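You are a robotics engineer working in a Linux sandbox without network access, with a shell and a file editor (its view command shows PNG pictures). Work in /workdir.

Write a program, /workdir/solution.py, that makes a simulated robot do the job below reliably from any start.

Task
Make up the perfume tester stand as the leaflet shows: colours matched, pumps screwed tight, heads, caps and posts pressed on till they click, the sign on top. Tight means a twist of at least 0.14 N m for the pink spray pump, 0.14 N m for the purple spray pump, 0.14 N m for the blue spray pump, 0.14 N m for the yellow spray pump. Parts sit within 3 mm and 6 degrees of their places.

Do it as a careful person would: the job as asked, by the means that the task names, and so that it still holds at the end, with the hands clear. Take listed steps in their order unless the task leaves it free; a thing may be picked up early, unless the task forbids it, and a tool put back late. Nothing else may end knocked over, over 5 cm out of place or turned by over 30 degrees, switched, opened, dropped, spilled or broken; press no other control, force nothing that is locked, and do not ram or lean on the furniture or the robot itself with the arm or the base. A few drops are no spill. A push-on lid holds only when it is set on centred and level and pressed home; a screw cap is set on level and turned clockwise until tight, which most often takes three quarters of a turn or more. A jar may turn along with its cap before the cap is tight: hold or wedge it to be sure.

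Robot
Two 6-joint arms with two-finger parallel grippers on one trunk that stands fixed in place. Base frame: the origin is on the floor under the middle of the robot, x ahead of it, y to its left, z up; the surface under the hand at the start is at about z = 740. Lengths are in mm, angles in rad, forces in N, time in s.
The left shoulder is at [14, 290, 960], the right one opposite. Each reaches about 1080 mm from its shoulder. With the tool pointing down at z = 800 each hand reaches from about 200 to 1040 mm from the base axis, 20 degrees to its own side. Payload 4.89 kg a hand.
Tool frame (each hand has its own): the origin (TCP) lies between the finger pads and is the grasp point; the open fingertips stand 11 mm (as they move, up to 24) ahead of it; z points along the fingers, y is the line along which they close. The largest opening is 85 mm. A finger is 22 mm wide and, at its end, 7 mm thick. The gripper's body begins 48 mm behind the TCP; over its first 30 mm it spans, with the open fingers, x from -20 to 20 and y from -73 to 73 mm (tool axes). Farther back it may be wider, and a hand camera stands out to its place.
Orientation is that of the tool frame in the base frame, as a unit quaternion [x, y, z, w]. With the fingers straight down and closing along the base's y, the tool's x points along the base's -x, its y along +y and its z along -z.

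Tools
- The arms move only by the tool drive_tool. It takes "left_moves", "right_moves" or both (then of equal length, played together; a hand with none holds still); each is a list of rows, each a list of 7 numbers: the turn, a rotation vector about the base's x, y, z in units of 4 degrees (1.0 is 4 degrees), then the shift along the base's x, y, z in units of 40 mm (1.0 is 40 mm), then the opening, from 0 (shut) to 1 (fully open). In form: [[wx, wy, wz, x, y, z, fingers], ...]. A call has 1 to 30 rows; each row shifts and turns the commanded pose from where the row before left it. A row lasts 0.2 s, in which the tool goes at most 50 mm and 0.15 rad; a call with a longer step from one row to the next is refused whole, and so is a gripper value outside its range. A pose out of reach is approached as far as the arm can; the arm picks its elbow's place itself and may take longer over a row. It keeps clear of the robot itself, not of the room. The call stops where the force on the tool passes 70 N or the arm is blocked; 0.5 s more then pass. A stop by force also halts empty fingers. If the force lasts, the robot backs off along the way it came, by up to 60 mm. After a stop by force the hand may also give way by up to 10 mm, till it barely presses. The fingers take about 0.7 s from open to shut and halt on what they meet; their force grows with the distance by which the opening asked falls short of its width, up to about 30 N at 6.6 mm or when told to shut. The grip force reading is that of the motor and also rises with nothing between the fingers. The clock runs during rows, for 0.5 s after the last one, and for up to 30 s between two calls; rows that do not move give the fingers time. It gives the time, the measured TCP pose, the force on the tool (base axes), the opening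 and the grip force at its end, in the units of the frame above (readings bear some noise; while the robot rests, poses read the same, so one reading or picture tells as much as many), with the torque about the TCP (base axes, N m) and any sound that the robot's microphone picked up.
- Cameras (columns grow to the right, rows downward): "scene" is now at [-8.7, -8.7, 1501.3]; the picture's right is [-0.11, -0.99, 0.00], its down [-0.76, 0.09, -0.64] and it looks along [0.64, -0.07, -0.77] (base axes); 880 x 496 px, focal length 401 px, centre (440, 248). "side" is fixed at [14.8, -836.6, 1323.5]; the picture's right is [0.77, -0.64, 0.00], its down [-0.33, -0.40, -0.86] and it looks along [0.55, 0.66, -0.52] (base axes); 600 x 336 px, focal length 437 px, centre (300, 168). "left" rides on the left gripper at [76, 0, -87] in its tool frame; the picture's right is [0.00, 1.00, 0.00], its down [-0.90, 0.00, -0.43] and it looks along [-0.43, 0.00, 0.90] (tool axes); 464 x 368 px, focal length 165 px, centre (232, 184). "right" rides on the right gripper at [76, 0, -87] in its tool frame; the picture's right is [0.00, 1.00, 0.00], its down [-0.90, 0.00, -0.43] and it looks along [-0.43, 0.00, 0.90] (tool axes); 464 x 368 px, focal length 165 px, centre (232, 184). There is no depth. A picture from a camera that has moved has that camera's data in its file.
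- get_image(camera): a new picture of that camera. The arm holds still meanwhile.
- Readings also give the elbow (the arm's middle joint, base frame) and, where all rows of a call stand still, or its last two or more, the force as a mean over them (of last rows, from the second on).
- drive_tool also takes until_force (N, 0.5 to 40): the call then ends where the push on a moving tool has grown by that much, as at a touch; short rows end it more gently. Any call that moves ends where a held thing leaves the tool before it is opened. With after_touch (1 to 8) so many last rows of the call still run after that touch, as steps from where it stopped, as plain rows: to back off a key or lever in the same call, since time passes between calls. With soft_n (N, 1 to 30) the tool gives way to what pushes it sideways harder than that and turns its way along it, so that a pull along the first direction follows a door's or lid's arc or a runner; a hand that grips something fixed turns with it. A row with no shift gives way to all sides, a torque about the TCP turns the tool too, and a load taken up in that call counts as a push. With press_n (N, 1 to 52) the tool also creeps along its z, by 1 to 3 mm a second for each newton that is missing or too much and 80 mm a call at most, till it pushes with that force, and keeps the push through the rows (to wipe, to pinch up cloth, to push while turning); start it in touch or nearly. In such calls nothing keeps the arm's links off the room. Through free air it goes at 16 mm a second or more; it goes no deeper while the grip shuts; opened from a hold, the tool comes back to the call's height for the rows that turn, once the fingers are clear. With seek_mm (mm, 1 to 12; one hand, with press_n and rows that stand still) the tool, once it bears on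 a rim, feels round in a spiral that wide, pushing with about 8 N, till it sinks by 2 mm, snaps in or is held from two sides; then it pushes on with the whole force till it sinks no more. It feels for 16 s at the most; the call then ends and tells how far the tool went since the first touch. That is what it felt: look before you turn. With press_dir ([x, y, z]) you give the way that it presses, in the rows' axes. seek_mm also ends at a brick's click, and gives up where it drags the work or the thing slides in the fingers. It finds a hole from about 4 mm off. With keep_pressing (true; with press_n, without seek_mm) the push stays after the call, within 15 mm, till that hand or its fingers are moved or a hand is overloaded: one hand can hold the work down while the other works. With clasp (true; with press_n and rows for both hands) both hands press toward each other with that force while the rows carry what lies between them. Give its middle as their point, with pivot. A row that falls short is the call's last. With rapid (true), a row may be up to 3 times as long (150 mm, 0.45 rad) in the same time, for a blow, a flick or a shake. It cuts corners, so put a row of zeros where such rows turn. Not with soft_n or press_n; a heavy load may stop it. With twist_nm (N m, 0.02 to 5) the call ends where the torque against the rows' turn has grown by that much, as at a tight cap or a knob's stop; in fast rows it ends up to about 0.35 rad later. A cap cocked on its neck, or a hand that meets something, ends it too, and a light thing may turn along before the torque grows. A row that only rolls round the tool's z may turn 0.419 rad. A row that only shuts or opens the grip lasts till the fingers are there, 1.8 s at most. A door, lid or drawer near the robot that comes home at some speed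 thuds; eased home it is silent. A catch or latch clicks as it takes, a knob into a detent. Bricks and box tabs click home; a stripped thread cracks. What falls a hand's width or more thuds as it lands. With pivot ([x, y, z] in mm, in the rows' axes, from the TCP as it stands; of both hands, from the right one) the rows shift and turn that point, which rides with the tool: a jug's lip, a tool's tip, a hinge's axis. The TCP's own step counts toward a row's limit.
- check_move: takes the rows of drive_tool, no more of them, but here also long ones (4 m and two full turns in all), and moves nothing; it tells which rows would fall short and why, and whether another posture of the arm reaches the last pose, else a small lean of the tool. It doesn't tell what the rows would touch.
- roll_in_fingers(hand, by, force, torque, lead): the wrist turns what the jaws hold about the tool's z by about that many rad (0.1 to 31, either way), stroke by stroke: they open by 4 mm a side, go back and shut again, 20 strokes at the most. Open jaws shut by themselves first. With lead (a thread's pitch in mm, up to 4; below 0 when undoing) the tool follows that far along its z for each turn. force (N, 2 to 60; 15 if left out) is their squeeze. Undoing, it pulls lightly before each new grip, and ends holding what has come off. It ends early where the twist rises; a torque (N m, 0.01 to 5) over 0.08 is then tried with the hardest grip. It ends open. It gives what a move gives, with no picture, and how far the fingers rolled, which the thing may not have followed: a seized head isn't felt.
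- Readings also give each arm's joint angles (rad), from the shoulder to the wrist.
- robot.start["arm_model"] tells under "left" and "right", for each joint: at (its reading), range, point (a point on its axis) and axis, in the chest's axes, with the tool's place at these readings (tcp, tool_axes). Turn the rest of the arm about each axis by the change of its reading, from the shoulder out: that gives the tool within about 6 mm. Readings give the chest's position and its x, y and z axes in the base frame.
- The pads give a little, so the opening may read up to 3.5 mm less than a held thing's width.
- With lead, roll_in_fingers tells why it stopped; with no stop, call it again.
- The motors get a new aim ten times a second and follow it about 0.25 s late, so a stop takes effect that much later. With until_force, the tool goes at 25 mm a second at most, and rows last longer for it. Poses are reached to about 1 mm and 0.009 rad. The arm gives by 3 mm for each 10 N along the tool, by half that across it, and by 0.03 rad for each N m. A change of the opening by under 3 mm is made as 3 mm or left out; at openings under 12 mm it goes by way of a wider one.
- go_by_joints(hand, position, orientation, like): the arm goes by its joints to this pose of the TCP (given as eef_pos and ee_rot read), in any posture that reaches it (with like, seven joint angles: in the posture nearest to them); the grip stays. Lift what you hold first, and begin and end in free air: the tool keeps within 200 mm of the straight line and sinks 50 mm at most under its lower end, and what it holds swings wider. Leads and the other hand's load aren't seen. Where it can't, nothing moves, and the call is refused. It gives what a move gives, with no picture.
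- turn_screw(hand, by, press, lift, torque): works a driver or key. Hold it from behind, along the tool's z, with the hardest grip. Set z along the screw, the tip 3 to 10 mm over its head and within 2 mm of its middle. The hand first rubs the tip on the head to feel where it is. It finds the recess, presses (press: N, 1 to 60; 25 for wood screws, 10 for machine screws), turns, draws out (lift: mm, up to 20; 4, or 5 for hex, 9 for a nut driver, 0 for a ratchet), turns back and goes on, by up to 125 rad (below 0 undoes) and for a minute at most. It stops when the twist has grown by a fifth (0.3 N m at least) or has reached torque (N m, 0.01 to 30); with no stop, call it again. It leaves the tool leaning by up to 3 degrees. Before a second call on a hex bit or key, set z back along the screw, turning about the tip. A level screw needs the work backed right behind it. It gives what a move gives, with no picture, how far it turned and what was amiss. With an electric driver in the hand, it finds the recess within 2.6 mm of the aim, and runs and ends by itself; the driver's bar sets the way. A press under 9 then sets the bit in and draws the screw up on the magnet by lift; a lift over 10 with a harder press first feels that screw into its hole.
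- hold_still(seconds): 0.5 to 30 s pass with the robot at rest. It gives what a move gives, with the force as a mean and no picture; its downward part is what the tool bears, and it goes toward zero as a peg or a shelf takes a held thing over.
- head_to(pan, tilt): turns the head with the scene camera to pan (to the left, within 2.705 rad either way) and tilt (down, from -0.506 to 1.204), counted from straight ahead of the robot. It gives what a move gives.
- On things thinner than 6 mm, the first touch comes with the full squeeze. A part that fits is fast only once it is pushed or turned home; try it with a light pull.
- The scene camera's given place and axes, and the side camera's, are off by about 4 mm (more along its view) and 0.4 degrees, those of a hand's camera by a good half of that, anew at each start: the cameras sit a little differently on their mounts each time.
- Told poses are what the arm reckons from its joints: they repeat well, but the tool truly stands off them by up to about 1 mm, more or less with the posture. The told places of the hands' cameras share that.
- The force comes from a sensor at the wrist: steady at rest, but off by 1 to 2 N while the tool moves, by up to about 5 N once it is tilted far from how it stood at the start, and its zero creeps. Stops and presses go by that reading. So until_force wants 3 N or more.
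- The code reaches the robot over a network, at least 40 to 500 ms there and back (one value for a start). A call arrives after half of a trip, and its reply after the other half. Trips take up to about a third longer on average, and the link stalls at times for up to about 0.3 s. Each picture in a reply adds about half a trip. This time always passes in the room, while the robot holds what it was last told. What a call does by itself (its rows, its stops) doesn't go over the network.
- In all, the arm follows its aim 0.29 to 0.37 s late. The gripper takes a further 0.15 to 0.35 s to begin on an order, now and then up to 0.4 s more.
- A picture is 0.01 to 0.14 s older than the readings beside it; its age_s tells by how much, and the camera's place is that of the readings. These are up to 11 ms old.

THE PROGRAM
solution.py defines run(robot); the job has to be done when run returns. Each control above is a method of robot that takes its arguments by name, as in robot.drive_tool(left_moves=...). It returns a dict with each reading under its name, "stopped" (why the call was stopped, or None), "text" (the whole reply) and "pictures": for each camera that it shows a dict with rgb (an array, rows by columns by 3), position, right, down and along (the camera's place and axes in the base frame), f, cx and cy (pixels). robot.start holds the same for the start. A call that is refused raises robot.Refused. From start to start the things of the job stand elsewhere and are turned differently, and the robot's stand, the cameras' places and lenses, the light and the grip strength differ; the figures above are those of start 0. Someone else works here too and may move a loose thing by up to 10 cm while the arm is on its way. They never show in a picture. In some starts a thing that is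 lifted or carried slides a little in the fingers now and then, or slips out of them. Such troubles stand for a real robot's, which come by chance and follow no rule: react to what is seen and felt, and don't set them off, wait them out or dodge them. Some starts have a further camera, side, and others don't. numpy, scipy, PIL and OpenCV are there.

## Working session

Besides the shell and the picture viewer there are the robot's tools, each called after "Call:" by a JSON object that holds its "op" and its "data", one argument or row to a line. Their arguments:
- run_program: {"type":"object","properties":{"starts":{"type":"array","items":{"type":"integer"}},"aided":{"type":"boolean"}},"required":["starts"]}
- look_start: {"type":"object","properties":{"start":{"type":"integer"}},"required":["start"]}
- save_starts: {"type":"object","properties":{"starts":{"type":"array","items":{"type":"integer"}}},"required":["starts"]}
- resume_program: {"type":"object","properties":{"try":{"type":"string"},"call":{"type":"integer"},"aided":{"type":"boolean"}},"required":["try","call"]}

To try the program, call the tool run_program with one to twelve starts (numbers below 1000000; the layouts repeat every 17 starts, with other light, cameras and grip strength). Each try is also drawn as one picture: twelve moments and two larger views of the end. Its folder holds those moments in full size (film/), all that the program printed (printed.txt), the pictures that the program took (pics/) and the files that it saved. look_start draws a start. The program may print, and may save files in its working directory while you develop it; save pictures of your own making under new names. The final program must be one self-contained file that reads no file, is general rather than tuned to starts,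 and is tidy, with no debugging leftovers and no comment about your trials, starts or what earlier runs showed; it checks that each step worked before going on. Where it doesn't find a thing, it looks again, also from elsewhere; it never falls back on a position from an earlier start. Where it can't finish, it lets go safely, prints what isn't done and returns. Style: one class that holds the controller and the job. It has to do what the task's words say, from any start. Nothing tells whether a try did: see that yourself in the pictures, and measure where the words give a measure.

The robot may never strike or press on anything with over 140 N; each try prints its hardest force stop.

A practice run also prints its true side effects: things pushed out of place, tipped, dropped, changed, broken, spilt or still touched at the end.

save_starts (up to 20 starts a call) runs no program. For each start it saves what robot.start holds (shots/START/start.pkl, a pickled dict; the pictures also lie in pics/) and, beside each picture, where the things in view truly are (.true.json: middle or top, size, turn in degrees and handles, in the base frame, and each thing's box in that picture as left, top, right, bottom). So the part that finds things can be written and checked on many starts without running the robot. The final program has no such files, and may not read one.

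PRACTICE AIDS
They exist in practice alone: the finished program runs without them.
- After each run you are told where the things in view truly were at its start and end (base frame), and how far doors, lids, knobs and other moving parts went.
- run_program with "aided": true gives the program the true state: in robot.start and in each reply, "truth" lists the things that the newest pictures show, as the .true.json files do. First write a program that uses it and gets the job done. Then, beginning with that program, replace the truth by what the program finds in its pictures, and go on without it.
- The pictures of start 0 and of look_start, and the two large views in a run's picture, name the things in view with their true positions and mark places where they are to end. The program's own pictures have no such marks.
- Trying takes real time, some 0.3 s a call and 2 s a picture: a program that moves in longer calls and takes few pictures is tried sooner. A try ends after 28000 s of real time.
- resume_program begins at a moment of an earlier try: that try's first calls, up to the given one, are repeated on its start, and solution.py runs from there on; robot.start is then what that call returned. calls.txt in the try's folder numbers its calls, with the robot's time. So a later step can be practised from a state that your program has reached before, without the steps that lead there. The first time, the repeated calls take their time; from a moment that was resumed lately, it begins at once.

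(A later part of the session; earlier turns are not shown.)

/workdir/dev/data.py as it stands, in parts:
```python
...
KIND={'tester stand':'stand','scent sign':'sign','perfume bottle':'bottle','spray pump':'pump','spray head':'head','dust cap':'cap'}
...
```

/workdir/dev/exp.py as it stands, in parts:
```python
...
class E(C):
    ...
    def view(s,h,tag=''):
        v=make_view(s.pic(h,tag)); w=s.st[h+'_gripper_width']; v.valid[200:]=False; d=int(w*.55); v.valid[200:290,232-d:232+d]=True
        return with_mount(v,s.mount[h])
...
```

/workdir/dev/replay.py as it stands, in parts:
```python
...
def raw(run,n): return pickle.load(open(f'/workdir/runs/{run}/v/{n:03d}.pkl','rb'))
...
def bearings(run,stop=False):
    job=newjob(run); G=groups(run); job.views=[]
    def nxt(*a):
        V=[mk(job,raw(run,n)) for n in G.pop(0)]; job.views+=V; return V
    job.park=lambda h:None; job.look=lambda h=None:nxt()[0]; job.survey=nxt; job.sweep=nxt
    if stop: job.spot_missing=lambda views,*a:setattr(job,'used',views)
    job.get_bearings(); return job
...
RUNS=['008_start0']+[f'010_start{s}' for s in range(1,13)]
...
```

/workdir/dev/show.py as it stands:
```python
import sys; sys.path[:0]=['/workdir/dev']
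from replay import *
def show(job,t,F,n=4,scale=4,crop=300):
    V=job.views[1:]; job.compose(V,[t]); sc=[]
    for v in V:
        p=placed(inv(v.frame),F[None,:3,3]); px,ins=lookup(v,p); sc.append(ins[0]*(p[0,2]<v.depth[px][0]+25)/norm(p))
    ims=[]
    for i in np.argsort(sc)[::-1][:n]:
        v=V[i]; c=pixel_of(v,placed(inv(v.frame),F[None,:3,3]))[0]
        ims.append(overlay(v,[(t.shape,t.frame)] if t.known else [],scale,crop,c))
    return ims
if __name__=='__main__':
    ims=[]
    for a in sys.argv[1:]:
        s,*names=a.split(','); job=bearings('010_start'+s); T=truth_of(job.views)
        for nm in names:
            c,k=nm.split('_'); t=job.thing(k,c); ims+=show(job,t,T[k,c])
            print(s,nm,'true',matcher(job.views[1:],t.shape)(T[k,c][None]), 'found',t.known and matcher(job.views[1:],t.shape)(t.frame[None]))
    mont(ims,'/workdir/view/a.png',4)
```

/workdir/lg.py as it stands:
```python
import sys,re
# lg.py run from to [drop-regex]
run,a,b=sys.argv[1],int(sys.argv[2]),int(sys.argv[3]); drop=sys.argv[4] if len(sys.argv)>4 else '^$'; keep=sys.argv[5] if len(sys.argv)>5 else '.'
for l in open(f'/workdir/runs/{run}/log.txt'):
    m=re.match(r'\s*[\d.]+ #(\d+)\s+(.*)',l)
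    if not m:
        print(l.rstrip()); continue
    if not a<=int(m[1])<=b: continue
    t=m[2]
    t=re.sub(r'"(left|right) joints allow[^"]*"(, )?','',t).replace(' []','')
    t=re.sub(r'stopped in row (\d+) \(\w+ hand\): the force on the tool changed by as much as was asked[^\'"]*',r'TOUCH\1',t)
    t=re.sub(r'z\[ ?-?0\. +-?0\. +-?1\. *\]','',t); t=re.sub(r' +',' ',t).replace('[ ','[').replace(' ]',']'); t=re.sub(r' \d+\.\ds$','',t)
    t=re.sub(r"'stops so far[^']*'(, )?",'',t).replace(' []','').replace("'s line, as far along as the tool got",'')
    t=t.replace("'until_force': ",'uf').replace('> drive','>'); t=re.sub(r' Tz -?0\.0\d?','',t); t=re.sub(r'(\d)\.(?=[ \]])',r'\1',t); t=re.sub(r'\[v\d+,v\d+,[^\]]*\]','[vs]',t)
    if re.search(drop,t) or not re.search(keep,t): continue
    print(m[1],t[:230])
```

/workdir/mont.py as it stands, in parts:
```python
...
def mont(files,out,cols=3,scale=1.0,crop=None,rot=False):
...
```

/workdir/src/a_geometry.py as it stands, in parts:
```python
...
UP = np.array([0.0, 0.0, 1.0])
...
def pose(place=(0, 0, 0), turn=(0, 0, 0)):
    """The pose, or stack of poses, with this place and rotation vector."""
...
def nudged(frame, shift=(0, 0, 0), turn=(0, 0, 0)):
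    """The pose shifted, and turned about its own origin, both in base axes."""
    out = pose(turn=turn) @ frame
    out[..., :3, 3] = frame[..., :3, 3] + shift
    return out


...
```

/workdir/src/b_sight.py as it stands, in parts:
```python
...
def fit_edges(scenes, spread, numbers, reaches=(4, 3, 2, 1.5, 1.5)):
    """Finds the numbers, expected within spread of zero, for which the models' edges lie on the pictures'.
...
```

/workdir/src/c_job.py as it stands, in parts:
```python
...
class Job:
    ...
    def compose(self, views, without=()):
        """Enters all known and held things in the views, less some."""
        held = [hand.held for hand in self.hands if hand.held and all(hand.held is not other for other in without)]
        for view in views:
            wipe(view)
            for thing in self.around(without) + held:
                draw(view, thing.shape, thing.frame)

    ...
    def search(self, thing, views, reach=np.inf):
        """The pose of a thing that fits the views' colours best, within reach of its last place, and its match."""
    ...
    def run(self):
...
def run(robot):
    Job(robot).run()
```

```bash
cd /workdir; export OMP_NUM_THREADS=1 OPENBLAS_NUM_THREADS=1; python dev/show.py 2,pink_pump,blue_pump 11,pink_cap; python - <<'EOF'
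import sys; sys.path[:0]=['/workdir/dev']
from replay import *
for n in range(1,20):
    for t in raw('010_start2',n)['truth']:
        if t['name'] in('pink spray pump','blue spray pump','yellow spray pump') and n in (5,6): print(t)
EOF
for s in 1 2 3 4 5 6 7 8 9 10 11 12; do echo -n "$s: "; grep calibrate runs/010_start$s/log.txt | sed 's/.*\] d\[/d[/; s/  */ /g; s/z\[[^]]*\]//; s/ [0-9.]*s$//' | tr '\n' ' '; echo; done
```

```text
2 pink_pump true (array([-0.64]), array([0.87])) found (array([0.81]), array([0.87]))
2 blue_pump true (array([-0.63]), array([0.87])) found (array([0.84]), array([0.87]))
11 pink_cap true (array([0.62]), array([0.5])) found (array([0.75]), array([0.5]))
{'name': 'pink spray pump', 'centre': [555.0, -52.0, 754.0], 'size': [29.0, 29.0, 90.0], 'yaw': -10.0, 'tilt': 90, 'foot_top_z': [736.0, 772.0]}
{'name': 'blue spray pump', 'centre': [539.0, 18.0, 754.0], 'size': [29.0, 29.0, 90.0], 'yaw': 160.0, 'tilt': 90, 'foot_top_z': [736.0, 772.0]}
{'name': 'yellow spray pump', 'centre': [676.0, -271.0, 755.0], 'size': [29.0, 29.0, 90.0], 'yaw': -62.0, 'tilt': 90, 'foot_top_z': [740.0, 769.0]}
{'name': 'pink spray pump', 'centre': [555.0, -52.0, 754.0], 'size': [29.0, 29.0, 90.0], 'yaw': -10.0, 'tilt': 90, 'foot_top_z': [736.0, 772.0]}
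{'name': 'blue spray pump', 'centre': [539.0, 18.0, 754.0], 'size': [29.0, 29.0, 90.0], 'yaw': 160.0, 'tilt': 90, 'foot_top_z': [736.0, 772.0]}
{'name': 'yellow spray pump', 'centre': [676.0, -271.0, 755.0], 'size': [29.0, 29.0, 90.0], 'yaw': -62.0, 'tilt': 90, 'foot_top_z': [740.0, 769.0]}
1: d[1.82 0.78 2.99] r[ 0.32 -0.03 -0.14] sag 0.19 [621.34 43.87 740. ]y-89.3 d[ 2.66 0.44 -3.28] r[ 0.27 -0.2 0.04] sag 0.72 [620.6 42.85 740. ]y-89.7 
2: d[1.06 0.99 3.34] r[-0.03 0.13 -0.41] sag 0.07 [660.12 -49.81 740. ]y-90.1 d[ 0.95 -1.01 -2.08] r[ 0.1 -0.07 -0.48] sag -0.44 [660.26 -49.73 740. ]y-89.7 
3: d[-0.24 -1.47 -1.63] r[-0.19 -0.12 -0.16] sag -0.07 [660.84 -82.93 740. ]y-89.6 d[1.78 2.36 3.4 ] r[ 0.08 0.19 -0.01] sag -0.08 [660.54 -83.59 740. ]y-89.6 
4: d[ 0.51 -1.1 -0.51] r[-0.1 -0.24 0.04] sag -0.03 [585.06 -85.08 740. ]y-91.9 d[-1.33 0.26 1.99] r[ 0.2 0.33 -0.49] sag -1.22 [585.17 -84.86 740. ]y-91.5 
5: d[-1.25 0.52 0.7 ] r[ 0.11 -0.04 0.29] sag 0.48 [581.2 10.06 740. ]y-64.0 d[-0.07 0.72 -0.91] r[-0.14 -0.07 -0.31] sag 0.66 [582.48 10.13 740. ]y-63.8 
6: d[0.65 0.17 0.08] r[-0.01 -0.05 0.06] sag 0.37 [ 705.32 -163.35 740. ]y-78.4 d[ 3.18 2.04 -0.27] r[ 0.11 0.09 -0.32] sag 0.17 [ 705.53 -163.78 740. ]y-78.0 
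7: d[-0.99 0.96 2.62] r[ 0.07 -0.14 -0.35] sag 0.23 [537.8 -36.99 740. ]y-86.8 d[-0.3 1.63 1.94] r[0.14 0.06 0.26] sag 0.44 [538.57 -37.08 740. ]y-86.9 
8: d[-0.63 1.01 -0.08] r[-0.16 0.06 -0.08] sag 0.71 [645.66 30.78 740. ]y-100.0 d[1.22 1.7 3.38] r[0.14 0.08 0.01] sag -0.32 [644.34 30.46 740. ]y-99.9 
9: d[ 0.52 1.81 -0.61] r[-0. 0.07 -0.05] sag 0.57 [ 472.51 -119.55 740. ]y-100.5 d[1.79 2. 1.5 ] r[0.12 0.19 0.18] sag 0.87 [ 472.74 -117.77 740. ]y-100.8 
10: d[ 0.28 -2.5 2.35] r[-0.1 0.01 0.29] sag 0.23 [508.79 -44.62 740. ]y84.2 d[ 2.34 2.35 -0.55] r[ 0.08 -0.16 -0.11] sag 0.76 [508.85 -44.97 740. ]y84.4 
11: d[-0.97 2.02 -2.52] r[ 0.11 0.34 -0.09] sag 0.56 [677.43 -90.91 740. ]y99.8 d[ 0.62 0.7 -2.42] r[ 0.18 -0.17 -0.18] sag 0.42 [676.56 -90.66 740. ]y99.3 
12: d[ 0.09 -0.45 -2.79] r[ 0.17 -0.06 0.36] sag -0.22 [ 526.47 -112.84 740. ]y-92.5 d[-3.87 -0.41 0.63] r[ 0.33 0.22 -0.05] sag 1.75 [ 526.9 -112.98 740. ]y-92.4 
```

View /workdir/view/a.png

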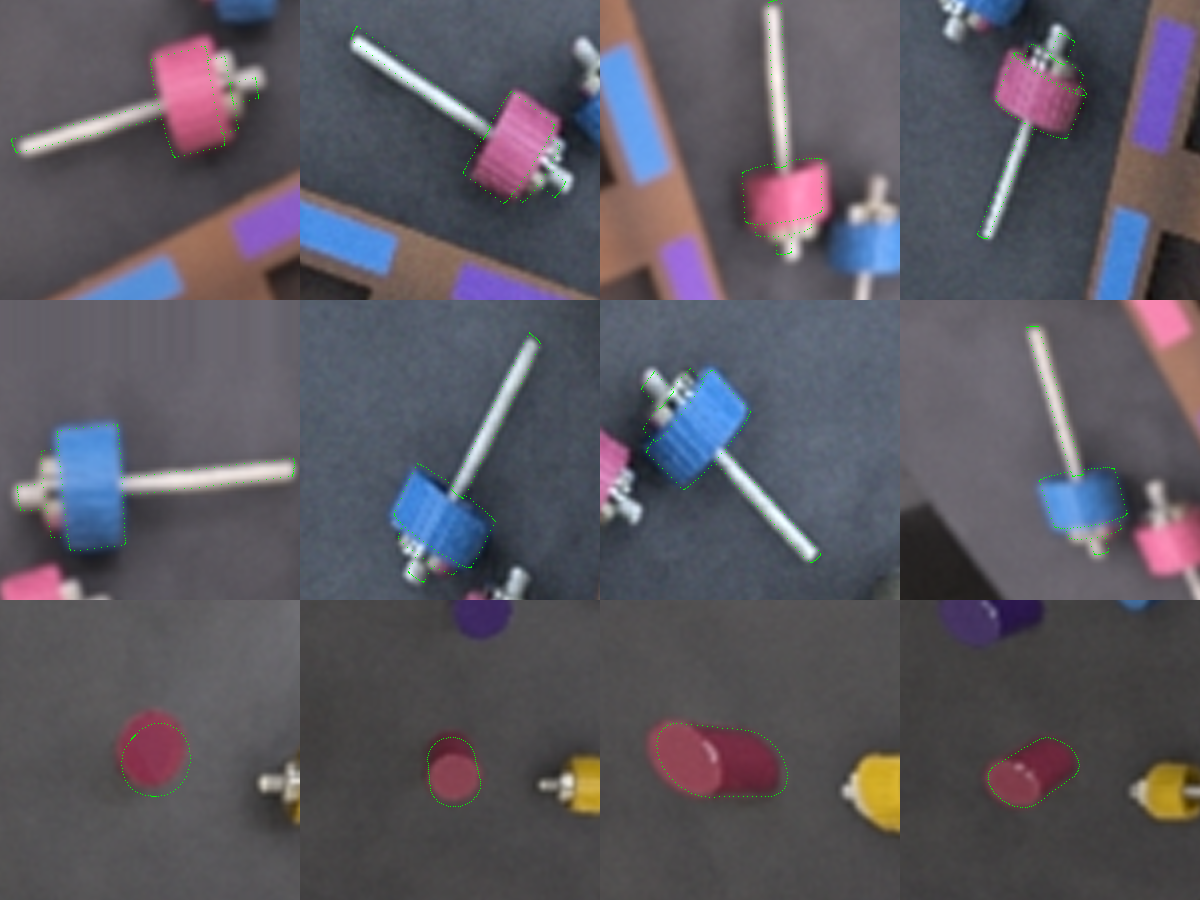

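```bash
cd /workdir; export OMP_NUM_THREADS=1 OPENBLAS_NUM_THREADS=1; cat > /tmp/a.py <<'EOF'
import sys; sys.path[:0]=['/workdir/dev']
from replay import *
import b_sight
def px(view,points):
    q=points[...,:2]/np.maximum(points[...,2:],1)
    return q*(1+getattr(view,'k',0)*np.minimum((q*q).sum(-1,keepdims=True),4))*view.focal+view.centre
def go(run):
    job=bearings(run,True); b_sight.pixel_of=px; out=run[4:]
    for hand in job.hands[::-1]:
        V=[v for v in job.views if v.hand is hand]; job.compose(V,[job.stand]); st=job.stand
        def scenes(n):
            F=nudged(st.frame,n[6:9],UP*n[9]); R=[]
            for v in V:
                w=copy.copy(v); w.focal=v.focal*(1+n[10]); w.k=n[11]; w.centre=v.centre+n[12:14]
                R.append((w,st.shape,inv(v.frame@pose(n[:3],n[3:6]))@F))
            return R
        n,s=fit_edges(scenes,[4,4,6,.01,.01,.01,4,4,2,.02,.02,.02,2,2],np.zeros(14),(3,2,1.5,1.5))
        out+=f' | {n[:3].round(1)} z{n[8]:.1f} f{n[10]*100:.2f}% k{n[11]*100:.2f}% c{n[12:].round(1)} s{s:.2f}'
    return out
import multiprocessing as mp
with mp.Pool(2,maxtasksperchild=1) as p:
    for r in p.imap(go,RUNS): print(r,flush=True)
EOF
python /tmp/a.py
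```

```text
start0 | [-0.1 -0.6 -0.7] z-0.1 f0.27% k0.07% c[-0.2 -0.1] s0.93 | [ 0.7 -0.9 -2. ] z-0.6 f0.86% k-0.05% c[0.  0.6] s0.93
start1 | [-0.3 -1.  -4.6] z-0.8 f1.87% k0.04% c[-0.  1.] s0.86 | [-0.3 -0.2 -2.2] z-0.1 f0.69% k0.09% c[0.1 0.6] s0.93
start2 | [-0.6 -1.8 -2.4] z-0.5 f0.97% k-0.06% c[-0.1  0.2] s0.83 | [ 0.  -0.6 -0.2] z0.5 f-0.17% k0.37% c[ 0.3 -0.8] s0.90
start3 | [ 0.   0.6 -1.6] z0.2 f0.48% k-0.12% c[0.1 0.9] s0.92 | [-0.8 -0.5 -1.4] z-0.0 f0.47% k0.11% c[-0.3  0.1] s0.92
start4 | [0.2 0.6 1.1] z0.3 f-0.43% k-0.04% c[ 0.2 -0.2] s0.92 | [ 0.7 -0.  -1.2] z1.4 f-0.05% k-0.10% c[ 0.1 -0. ] s0.94
start5 | [ 0.4 -0.6 -3.5] z-0.4 f1.38% k0.04% c[0.3 0.7] s0.91 | [-0.4  0.7 -0.3] z0.1 f0.06% k-0.02% c[-0.3  0.3] s0.95
start6 | [ 0.4  0.3 -0.4] z0.1 f0.14% k0.06% c[0.2 0.1] s0.92 | [-0.1 -0.4  0.9] z0.2 f-0.38% k-0.03% c[-0.3 -0.5] s0.90
start7 | [ 0.   0.2 -1.1] z-0.0 f0.34% k0.03% c[0.1 0.4] s0.89 | [ 0.6 -0.7  0.1] z-0.2 f0.01% k0.02% c[ 0.4 -0.3] s0.91
start8 | [-0.6 -0.7 -2. ] z-0.7 f0.77% k-0.01% c[-0.1  0.8] s0.93 | [-0.2 -1.4 -0.9] z-0.4 f0.37% k0.00% c[-0.1 -0.1] s0.91
start9 | [-0.8 -0.6 -2.2] z-0.3 f0.83% k0.17% c[-0.4  0.1] s0.87 | [ 0.5 -0.2  0.4] z-0.0 f-0.16% k0.00% c[ 0.2 -0.1] s0.91
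start10 | [ 0.5 -0.3 -0.8] z-0.1 f0.34% k0.04% c[ 0.4 -0. ] s0.90 | [ 0.1  0.2 -2.5] z-0.1 f0.87% k-0.01% c[0.3 0.9] s0.94
start11 | [ 0.1  0.2 -1.1] z0.3 f0.33% k-0.04% c[-0.3  0.2] s0.91 | [-0.4  0.1 -4.5] z-0.5 f1.66% k0.13% c[-0.2  1.2] s0.87
start12 | [-0.4 -0.4 -1.2] z-0.2 f0.37% k-0.10% c[-0.2  0.7] s0.95 | [-0.7  0.9 -1.2] z0.3 f0.26% k0.03% c[-0.5  0.8] s0.96
```

```bash
cd /workdir; cat > st.py <<'EOF'
import sys,re,glob,collections
run=sys.argv[1]; R=collections.defaultdict(list)
for d in sorted(glob.glob(f'/workdir/runs/{run}_start*'),key=lambda d:int(d.split('start')[1])):
    s=d.split('start')[1]; cur=None
    for l in open(d+'/log.txt'):
        if m:=re.search(r'#(\d+) +mount (\w+) (\w+)',l): kind=m[3]; cur=dict(s=s,c=m[1],h=[],x=''); R[kind].append(cur)
        elif cur is None: continue
        elif m:=re.search(r' lower .*-> (\S+)',l): cur['h'].append(float(m[1]))
        elif m:=re.search(r' push .*-> (\S+)',l): cur['x']+='' if m[1]=='True' else 'N'
        elif m:=re.search(r' inspect .* h (\S+)',l): cur['i']=float(m[1])
        elif m:=re.search(r'!! mount',l): cur['x']+='!'
for k,L in R.items():
    print(k.upper(),' '.join((f"[{c['s']}#{c['c']}:"+','.join(f'{h:.0f}' for h in c['h'])+c['x']+']') if len(c['h'])!=1 or c['x'] else f"{c['h'][0]:.1f}" for c in L))
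    I=[c['i'] for c in L if 'i' in c]; print('   inspect',min(I,default=0),max(I,default=0))
EOF
python st.py 010
```

```text
BOTTLE 2.5 0.2 0.1 0.0 -0.1 -0.1 0.2 -0.0 -0.2 -0.3 -0.4 [3#114:22,22,22,22,22,22,22,22!] [3#161:22,22,22,22,22,22,22,22!] [3#196:] -0.2 0.2 0.3 -0.3 -0.3 [5#49:!] -0.1 -0.1 -0.1 [5#145:] [5#164:!] [5#168:!] [5#170:!] [5#172:!] [5#174:!] -0.3 -0.2 -0.2 -0.1 0.5 -0.2 -0.5 -0.3 [8#45:!] 0.4 -0.3 -0.2 [8#148:!] [8#151:!] [8#154:!] [8#157:!] [8#183:!] [8#190:!] 1.0 0.2 0.2 -0.2 0.3 -0.3 0.3 0.1 -0.3 -0.4 5.0 -0.5 0.0 -0.1 -0.1 0.2
   inspect -0.25 2.58
PUMP 10.4 10.4 [1#206:11,11,11,11,11,11,11,11] 9.4 [2#244:!] 9.0 10.3 8.9 [3#331:] 9.8 9.1 [4#174:] [4#194:] 10.3 [4#248:] 10.3 9.0 9.1 [6#205:] 9.6 [6#258:] 9.6 9.7 10.3 [7#212:] [7#231:] 8.2 [7#285:] 10.3 [9#141:41!] [9#160:41!] [9#166:] 9.2 5.0 [9#241:42!] [9#259:] [9#266:43!] [9#285:] 9.3 [10#144:11,11,10] [10#186:] [10#205:68!] [10#223:] [10#230:67!] [10#248:] [10#255:68!] [10#273:] [10#280:] [10#299:11,11,11,11,11,11,11,11] [10#361:] 10.4 9.2 [11#222:] 10.5 [11#276:] [11#296:] 10.3 9.2 9.1 10.3 [12#248:] [12#267:68!] [12#285:] 9.5
   inspect -1.26 0.95
HEAD 4.7 4.2 4.5 5.5 5.0 6.5 5.6 5.8 5.7 [6#339:5N] [6#383:6N] [6#630:!] 5.2 5.5 5.0 5.4 5.0 4.8 5.2
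   inspect -0.82 1.34
CAP 1.7 [1#445:5,6,1] 1.5 2.9 2.4 2.3 2.2 [3#588:6,2] 1.9 1.6 2.2 1.8
   inspect -0.06 1.44
POST 0.5 [1#563:19,19,19,19,0] 0.4 [3#646:] 2.8 [7#607:20,20,20,20,20,20,20,20!] 0.8 [7#713:20,20,20,20,1]
   inspect -2.36 -0.13
SIGN -1.0 -1.7 1.3
   inspect -0.06 0.52
```

```bash
cd /workdir; python lg.py 010_start3 114 215 '^look|^plan|^search|^measure|^sight|uf|^lower|^> . [12] ' | cut -c1-150 | head -44; cat > dev/tr.py <<'EOF'
import sys; sys.path[:0]=['/workdir/dev']
from replay import *
def tr(run,ns,name):
    for n in ns:
        d=raw(run,n)
        for t in d['truth'] or []:
            if t['name'].startswith(name):
                print(n,t['centre'],'yaw',t['yaw'],'tilt',t.get('tilt'),'in tool',(inv(d['tool'])@[*t['centre'],1])[:3].round(1),'w',d['width'])
if __name__=='__main__': tr(sys.argv[1],range(int(sys.argv[2]),int(sys.argv[3])+1),sys.argv[4])
EOF
python dev/tr.py 010_start3 40 52 "pink perf"
```

```text
114 confirm yellow bottle v38 sup 0.89 col 0.62 d[-0.65 -0.25 -0.05] r[0 -0 0.08]
114 inspect yellow bottle h -0.05
114 mount pink bottle plan(left cost=3.9 w=36 lean=-45 at=[946.18 266.25 805.34]z[0.11 -0.7 -0.71]y-80.8)
114 fetch pink bottle plan(left cost=3.9 w=36 lean=-45 at=[946.18 266.25 805.34]z[0.11 -0.7 -0.71]y-80.8)
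115 > l 17 [934.4, 337.1, 875.6] F [0.4, -2.0, -1.0] w 85.1 0.0
116 confirm pink bottle v39 sup 0.94 col 0.42 d[0.03 -1.13 0] r[-0 0 -5.87]
120 confirm pink bottle v40 sup 0.83 col 0.13 d[0.36 0.27 0] r[0 0 -0.44]
125 confirm pink bottle v41 sup 0.68 col -0.05 d[3.62 0.16 -0] r[-0.05 -0.15 -0.05]
126 > l 3 [947.9, 265.4, 836.0] F [0.9, -2.3, -1.9] Tz -0.14 w 34.8 36.9
126 insert left [636.02 21.47 748.27]y-89.6
127 > l 15 [635.4, 35.0, 871.7] F [0.1, -0.8, -1.7] w 34.8 37.0
128 confirm pink bottle v42 sup 0.79 col 0.11 d[0 0.06 0.54] r[-0.06 -1.97 0.01]
130 confirm pink bottle v43 sup 0.80 col 0.11 d[0 0.01 0.07] r[-0.02 -0.28 0.01]
161 !! insert RuntimeError("it doesn't go in")
161 !! mount RuntimeError("it doesn't go in")
161 recover 
161 mount pink bottle None
161 insert left [635.95 22.12 748.25]y-89.7
162 > l 6 [635.4, 35.4, 871.0] F [0.4, -1.3, -1.3] w 34.8 36.9
163 confirm pink bottle v44 sup 0.81 col 0.10 d[-0.01 0.02 0.03] r[-0.02 0.18 0]
165 confirm pink bottle v45 sup 0.80 col 0.13 d[0 0.01 0] r[-0.01 -0.03 0.01]
196 !! insert RuntimeError("it doesn't go in")
196 !! mount RuntimeError("it doesn't go in")
196 recover 
196 mount pink bottle None
196 set_down left
197 > l 11 [565.2, 272.6, 855.3] F [1.1, -2.1, -1.4] w 34.8 36.6
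198 confirm pink bottle v46 sup 0.77 col 0.23 d[0 -0 -0.04] r[-0.04 0.43 -0.01]
201 release left
203 > l 5 [544.2, 294.8, 838.7] F [1.4, -1.8, -1.7] w 44.8 0.1
203 mount pink bottle plan(left cost=1.1 w=36 lean=-0 at=[574.82 262.82 811.63]y-47.4)
203 fetch pink bottle plan(left cost=1.1 w=36 lean=-0 at=[574.82 262.82 811.63]y-47.4)
204 > l 9 [575.3, 263.1, 911.9] F [-1.1, -0.6, -1.1] w 84.7 0.1
205 confirm pink bottle v47 sup 0.93 col 0.65 d[-2.98 2.54 -0] r[-0 0 0.48]
209 confirm pink bottle v48 sup 0.92 col 0.48 d[-0.03 0.22 0] r[0 0 -0.01]
214 confirm pink bottle v49 sup 0.66 col 0.18 d[-0.05 0.76 -0] r[0.03 0.1 0.03]
215 > l 3 [571.4, 265.7, 841.9] F [-1.4, -0.1, -1.7] w 34.8 35.6
215 insert left [635.86 22.13 748.16]y-89.6
40 [948.0, 255.0, 782.0] yaw 93.0 tilt 0 in tool [ 8.2  0.3 54.9] w 48.1
41 [949.0, 255.0, 783.0] yaw 93.0 tilt 0 in tool [ 7.9  1.  23.9] w 34.8
42 [636.0, 25.0, 849.0] yaw 90.0 tilt 0 in tool [ 8.   1.1 24.2] w 34.8
43 [636.0, 27.0, 838.0] yaw 90.0 tilt 2 in tool [ 8.5  0.5 24.9] w 34.8
44 [636.0, 26.0, 848.0] yaw 90.0 tilt 2 in tool [ 8.2  0.8 24.2] w 34.8
45 [636.0, 26.0, 838.0] yaw 90.0 tilt 2 in tool [ 7.5  0.6 24.5] w 34.8
46 [572.0, 265.0, 832.0] yaw 132.0 tilt 2 in tool [ 7.9 -0.1 24.5] w 34.8
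47 [572.0, 266.0, 782.0] yaw 133.0 tilt 0 in tool [  3.8  -0.5 130. ] w 84.7
48 [572.0, 266.0, 782.0] yaw 133.0 tilt 0 in tool [ 0.5  0.7 59.5] w 48.1
49 [572.0, 266.0, 783.0] yaw 133.0 tilt 0 in tool [-0.4  0.4 29.2] w 34.8
50 [635.0, 23.0, 848.0] yaw 91.0 tilt 1 in tool [-0.2  0.4 29.8] w 34.8
51 [635.0, 22.0, 839.0] yaw 91.0 tilt 1 in tool [-0.2  0.5 29.5] w 34.8
52 [637.0, 21.0, 790.0] yaw 91.0 tilt 0 in tool [-1.2  0.8 71.5] w 50.0
```

```bash
cd /workdir; cat > z.py <<'EOF'
import sys; sys.path[:0]=['/workdir']
import cv2; from mont import mont
# z.py cols w h cy run:n,n,n ...
cols,w,h,cy=map(int,sys.argv[1:5]); ims=[]
for a in sys.argv[5:]:
    run,ns=a.split(':')
    for n in ns.split(','):
        im=cv2.imread(f'/workdir/runs/{run}/v/{int(n):03d}.jpg'); im=im[max(2*cy-h//2,0):2*cy+h//2,464-w//2:464+w//2].copy(); cv2.putText(im,f'{run[9:]}:{n}',(3,14),0,.5,(0,255,255),1); ims.append(im)
mont(ims,'/workdir/view/a.png',cols)
EOF
python z.py 4 360 360 200 010_start3:40,41,42,43
```

```text
(no output)
```

View /workdir/view/a.png

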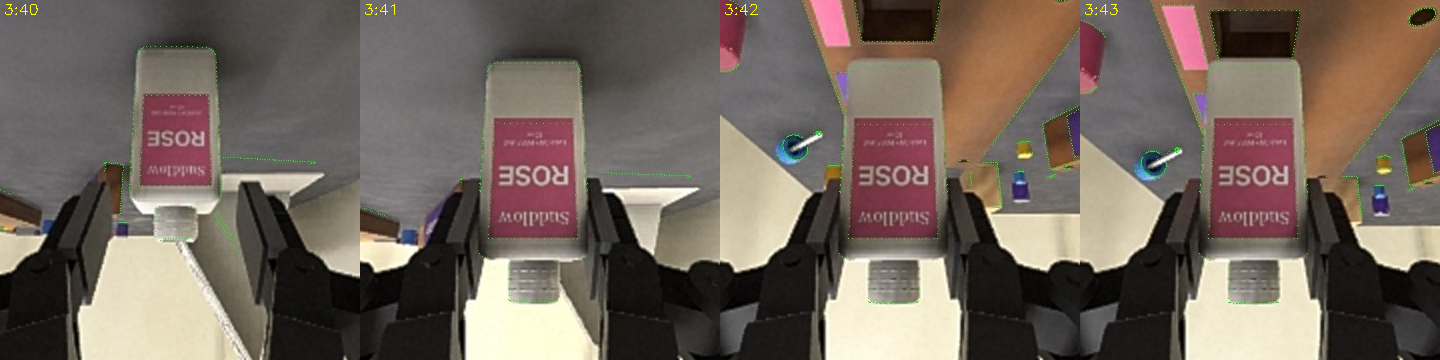

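```bash
cd /workdir; cat > dev/slides.py <<'EOF'
import sys; sys.path[:0]=['/workdir/dev']
from replay import *
NAME={v:k for k,v in KIND.items()}; NAME['post']='brass post'
MID={'bottle':42.5,'pump':-11,'head':8,'cap':16,'sign':25,'post':60}
for run in sorted([os.path.basename(d) for d in glob.glob(f'/workdir/runs/{sys.argv[1]}_start*')],key=lambda d:int(d.split('start')[1])):
    seq=[]; N=len(glob.glob(f'/workdir/runs/{run}/v/*.pkl')); prev=None; cnt=0
    for n in range(N):
        d=raw(run,n)
        if not d['held']: prev=None; continue
        k,c,F,*_=d['things'][d['held']]; nm=((c+' ') if c else '')+NAME[k]
        ts=[t for t in d['truth'] or [] if t['name']==nm]
        if not ts: continue
        t=min(ts,key=lambda t:norm(t['centre']-F[:3,3])); p=(inv(d['tool'])@[*t['centre'],1])[:3]
        if prev is None: prev=p; cnt+=1
        elif norm(p-prev)>2.2: print(run[4:],n,nm,'moved in tool',(p-prev).round(1),'world',(d['tool'][:3,:3]@(p-prev)).round(1),'tilt',t.get('tilt'),'w',d['width']); prev=p
    print(run,cnt,'grasps')
EOF
python dev/slides.py 010
```

```text
start1 82 purple spray head moved in tool [ 1.7  0.8 -5.2] world [-1.8  0.3  5.3] tilt 2 w 15.1
start1 113 purple dust cap moved in tool [ 2.2  0.9 -0.3] world [-1.9 -1.5  0.3] tilt 0 w 27.6
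010_start1 15 grasps
010_start2 4 grasps
start3 63 blue spray pump moved in tool [-2.3 -0.8  0.9] world [ 2.3 -0.7  1. ] tilt 0 w 28.9
start3 142 brass post moved in tool [-254.8   48.6 -199.5] world [ 144.6 -215.2  199.8] tilt 0 w 14.1
start3 146 brass post moved in tool [ 202.7 -145.6  312.9] world [-62.8 341.6 198.9] tilt 0 w 13.7
start3 147 brass post moved in tool [11.  -0.1  0.1] world [-0.1  0.2 11. ] tilt 0 w 13.7
010_start3 22 grasps
start4 64 purple spray pump moved in tool [-2.7 -0.4 -0.4] world [ 1.6 -0.5  2.2] tilt 1 w 28.1
start4 75 blue spray pump moved in tool [-2.9 -0.3 -0.2] world [1.9 0.2 2.2] tilt 4 w 28.5
010_start4 10 grasps
start5 53 pink perfume bottle moved in tool [-6.6 -0.3  0.5] world [ 6.5  0.4 -0.6] tilt 93 w 34.7
010_start5 5 grasps
start6 41 purple perfume bottle moved in tool [-1.2  2.1  0.5] world [ 2.3 -0.8 -0.5] tilt 0 w 34.4
start6 91 purple spray head moved in tool [ 1.3  1.  -3.1] world [0.7 1.5 3.1] tilt 1 w 15.2
start6 99 blue spray head moved in tool [ 0.6  1.  -2.9] world [0.8 0.8 2.9] tilt 3 w 15.2
010_start6 13 grasps
010_start7 18 grasps
start8 24 pink perfume bottle moved in tool [ 7.3  0.2 30.8] world [  1.4   7.1 -30.8] tilt 1 w 17.6
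010_start8 4 grasps
start9 26 pink perfume bottle moved in tool [-0.9  0.2  7.9] world [ 1.   0.  -7.9] tilt 0 w 34.8
start9 38 blue perfume bottle moved in tool [ 0.1 -0.8  4.4] world [-0.8  0.3 -4.4] tilt 1 w 34.8
start9 44 yellow perfume bottle moved in tool [0.1 0.6 4.3] world [ 0.6  0.  -4.3] tilt 0 w 34.8
start9 50 pink spray pump moved in tool [1.  2.6 0.9] world [ 1.1  2.4 -1.4] tilt 0 w 28.8
start9 59 blue spray pump moved in tool [-1.  -1.7  1.8] world [ 2.   1.6 -0.6] tilt 1 w 28.8
start9 65 purple spray pump moved in tool [0.9 1.4 1.5] world [ 0.7  1.3 -1.8] tilt 0 w 28.8
start9 80 pink spray pump moved in tool [-1.1 -1.4 -1.8] world [2.1 1.3 0.5] tilt 86 w 28.4
010_start9 10 grasps
start10 91 yellow spray pump moved in tool [2.2 0.7 0.3] world [-0.1 -2.3 -0.5] tilt 90 w 28.8
010_start10 13 grasps
start11 36 pink perfume bottle moved in tool [-2.5  0.7  0.6] world [-1.1  2.4 -0.7] tilt 0 w 34.3
start11 90 blue spray pump moved in tool [-2.  -1.1  0. ] world [-0.7  2.1 -0. ] tilt 90 w 28.9
010_start11 10 grasps
start12 77 purple spray pump moved in tool [-2.   1.9 -0.3] world [ 1.9 -1.6 -1.1] tilt 85 w 28.4
start12 82 purple spray pump moved in tool [ 1.2 -2.2 -0.3] world [-1.1 -2.1 -0.6] tilt 3 w 28.4
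010_start12 12 grasps
```

```bash
cd /workdir; python dev/tr.py 010_start9 25 52 "pink perf" | awk 'NR<7 || NR%4==0'; python lg.py 010_start9 45 75 '^look|^plan|^search|^measure|^sight|uf[45]|^> . [12] ' | cut -c1-150 | head -24; python lg.py 010_start9 0 52 '^$' 'search the (st|le)'; python z.py 4 400 400 170 010_start9:26,27,28,51
```

```text
25 [429.0, 174.0, 783.0] yaw -84.0 tilt 0 in tool [ 0.9 -0.2 28.9] w 34.8
26 [470.0, -10.0, 841.0] yaw -11.0 tilt 0 in tool [ 0.   0.1 36.8] w 34.8
27 [469.0, -10.0, 857.0] yaw -11.0 tilt 6 in tool [ 1.1  0.1 36.5] w 34.8
28 [501.0, -15.0, 788.0] yaw 95.0 tilt 90 in tool [-34.    0.4 100.5] w 50.4
29 [501.0, -15.0, 788.0] yaw 95.0 tilt 90 in tool [-227.8 -121.9  122.6] w 85.2
30 [501.0, -15.0, 788.0] yaw 95.0 tilt 90 in tool [-232.1 -109.1   52.5] w 48.4
32 [501.0, -15.0, 788.0] yaw 95.0 tilt 90 in tool [72.3 31.5 89.1] w 34.8
36 [501.0, -15.0, 788.0] yaw -168.0 tilt 90 in tool [-174.8 -100.8   53.9] w 48.0
40 [501.0, -15.0, 788.0] yaw -156.0 tilt 90 in tool [142.2  31.4  81.1] w 50.4
44 [501.0, -15.0, 788.0] yaw -156.0 tilt 90 in tool [212.3  32.5  90.6] w 34.8
48 [501.0, -15.0, 788.0] yaw 13.0 tilt 90 in tool [-247.2 -225.8 -246.2] w 41.6
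52 [501.0, -15.0, 788.0] yaw 72.0 tilt 90 in tool [ 75.8  11.7 134.9] w 28.8
46 > l 8 [492.5, -118.9, 950.3] F [0.1, 0.2, 0.6] w 85.2 0.1
48 > l 15 [471.4, -99.5, 949.5] F [-0.1, 0.3, 0.4] w 85.2 0.1
49 calibrate left -> [vs] d[1.79 2 1.5] r[0.12 0.19 0.18] sag 0.87 [472.74 -117.77 740]y-100.8
49 mount pink bottle plan(left cost=0.1 w=36 lean=-0 at=[429.55 173.95 811.63]y-83.6)
49 fetch pink bottle plan(left cost=0.1 w=36 lean=-0 at=[429.55 173.95 811.63]y-83.6)
50 > l 26 [429.6, 173.5, 910.9] F [0.2, -0.2, 0.1] w 85.2 0.0
51 confirm pink bottle v23 sup 0.89 col 0.63 d[-0.95 -0.13 0] r[0 0 -0.39]
55 confirm pink bottle v24 sup 0.90 col 0.67 d[0.29 -0.17 0] r[0 0 0.25]
60 confirm pink bottle v25 sup 0.65 col 0.40 d[-0.53 -0.15 0] r[0.05 0.06 -0.05]
61 > l 3 [428.9, 173.5, 840.9] F [0.0, 0.1, -0.4] w 34.8 34.7
61 insert left [468.8 -10.14 748]y-10.8
62 > l 14 [470.1, -10.4, 876.9] F [0.2, 0.5, -0.4] w 34.8 35.1
63 confirm pink bottle v26 sup 0.37 col 0.56 d[-0.02 -0.07 -25.73] r[-0.01 -6.18 -0]
65 confirm pink bottle v27 sup 0.38 col 0.58 d[0.02 0.01 -1.08] r[-0.02 -0.49 -0.02]
67 > l 6 {uf10} [473.9, -11.2, 870.3] F [0.1, 0.3, 0.0] w 34.8 34.2
68 > l 25 {uf10} [474.6, -11.3, 846.2] F [0.0, 0.3, 1.2] w 34.8 34.3 ["TOUCH25"]
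68 lower left [468.52 -10.29 747.58]y-10.8 -> 1.00
68 release left
70 > l 4 [479.6, -11.9, 891.2] F [-0.2, 0.1, 0.6] w 45.2 0.0
72 confirm pink bottle v28 sup 0.38 col 0.33 d[-0.42 0.36 2.58] r[-0 -0 -0.42]
72 inspect pink bottle h 2.58
72 mount purple bottle plan(left cost=0.4 w=36 lean=-0 at=[459.86 240.27 811.63]y-52.8)
72 fetch purple bottle plan(left cost=0.4 w=36 lean=-0 at=[459.86 240.27 811.63]y-52.8)
73 > l 9 [460.2, 239.7, 910.8] F [0.0, -0.2, 0.3] w 85.2 0.0
3 search the leaflet [v0] inf -> [[794.75 -23.38 740]y-4.9,0.59]
26 search the stand [vs] inf -> [[470.84 -122.09 740]y-100.5,0.58]
```

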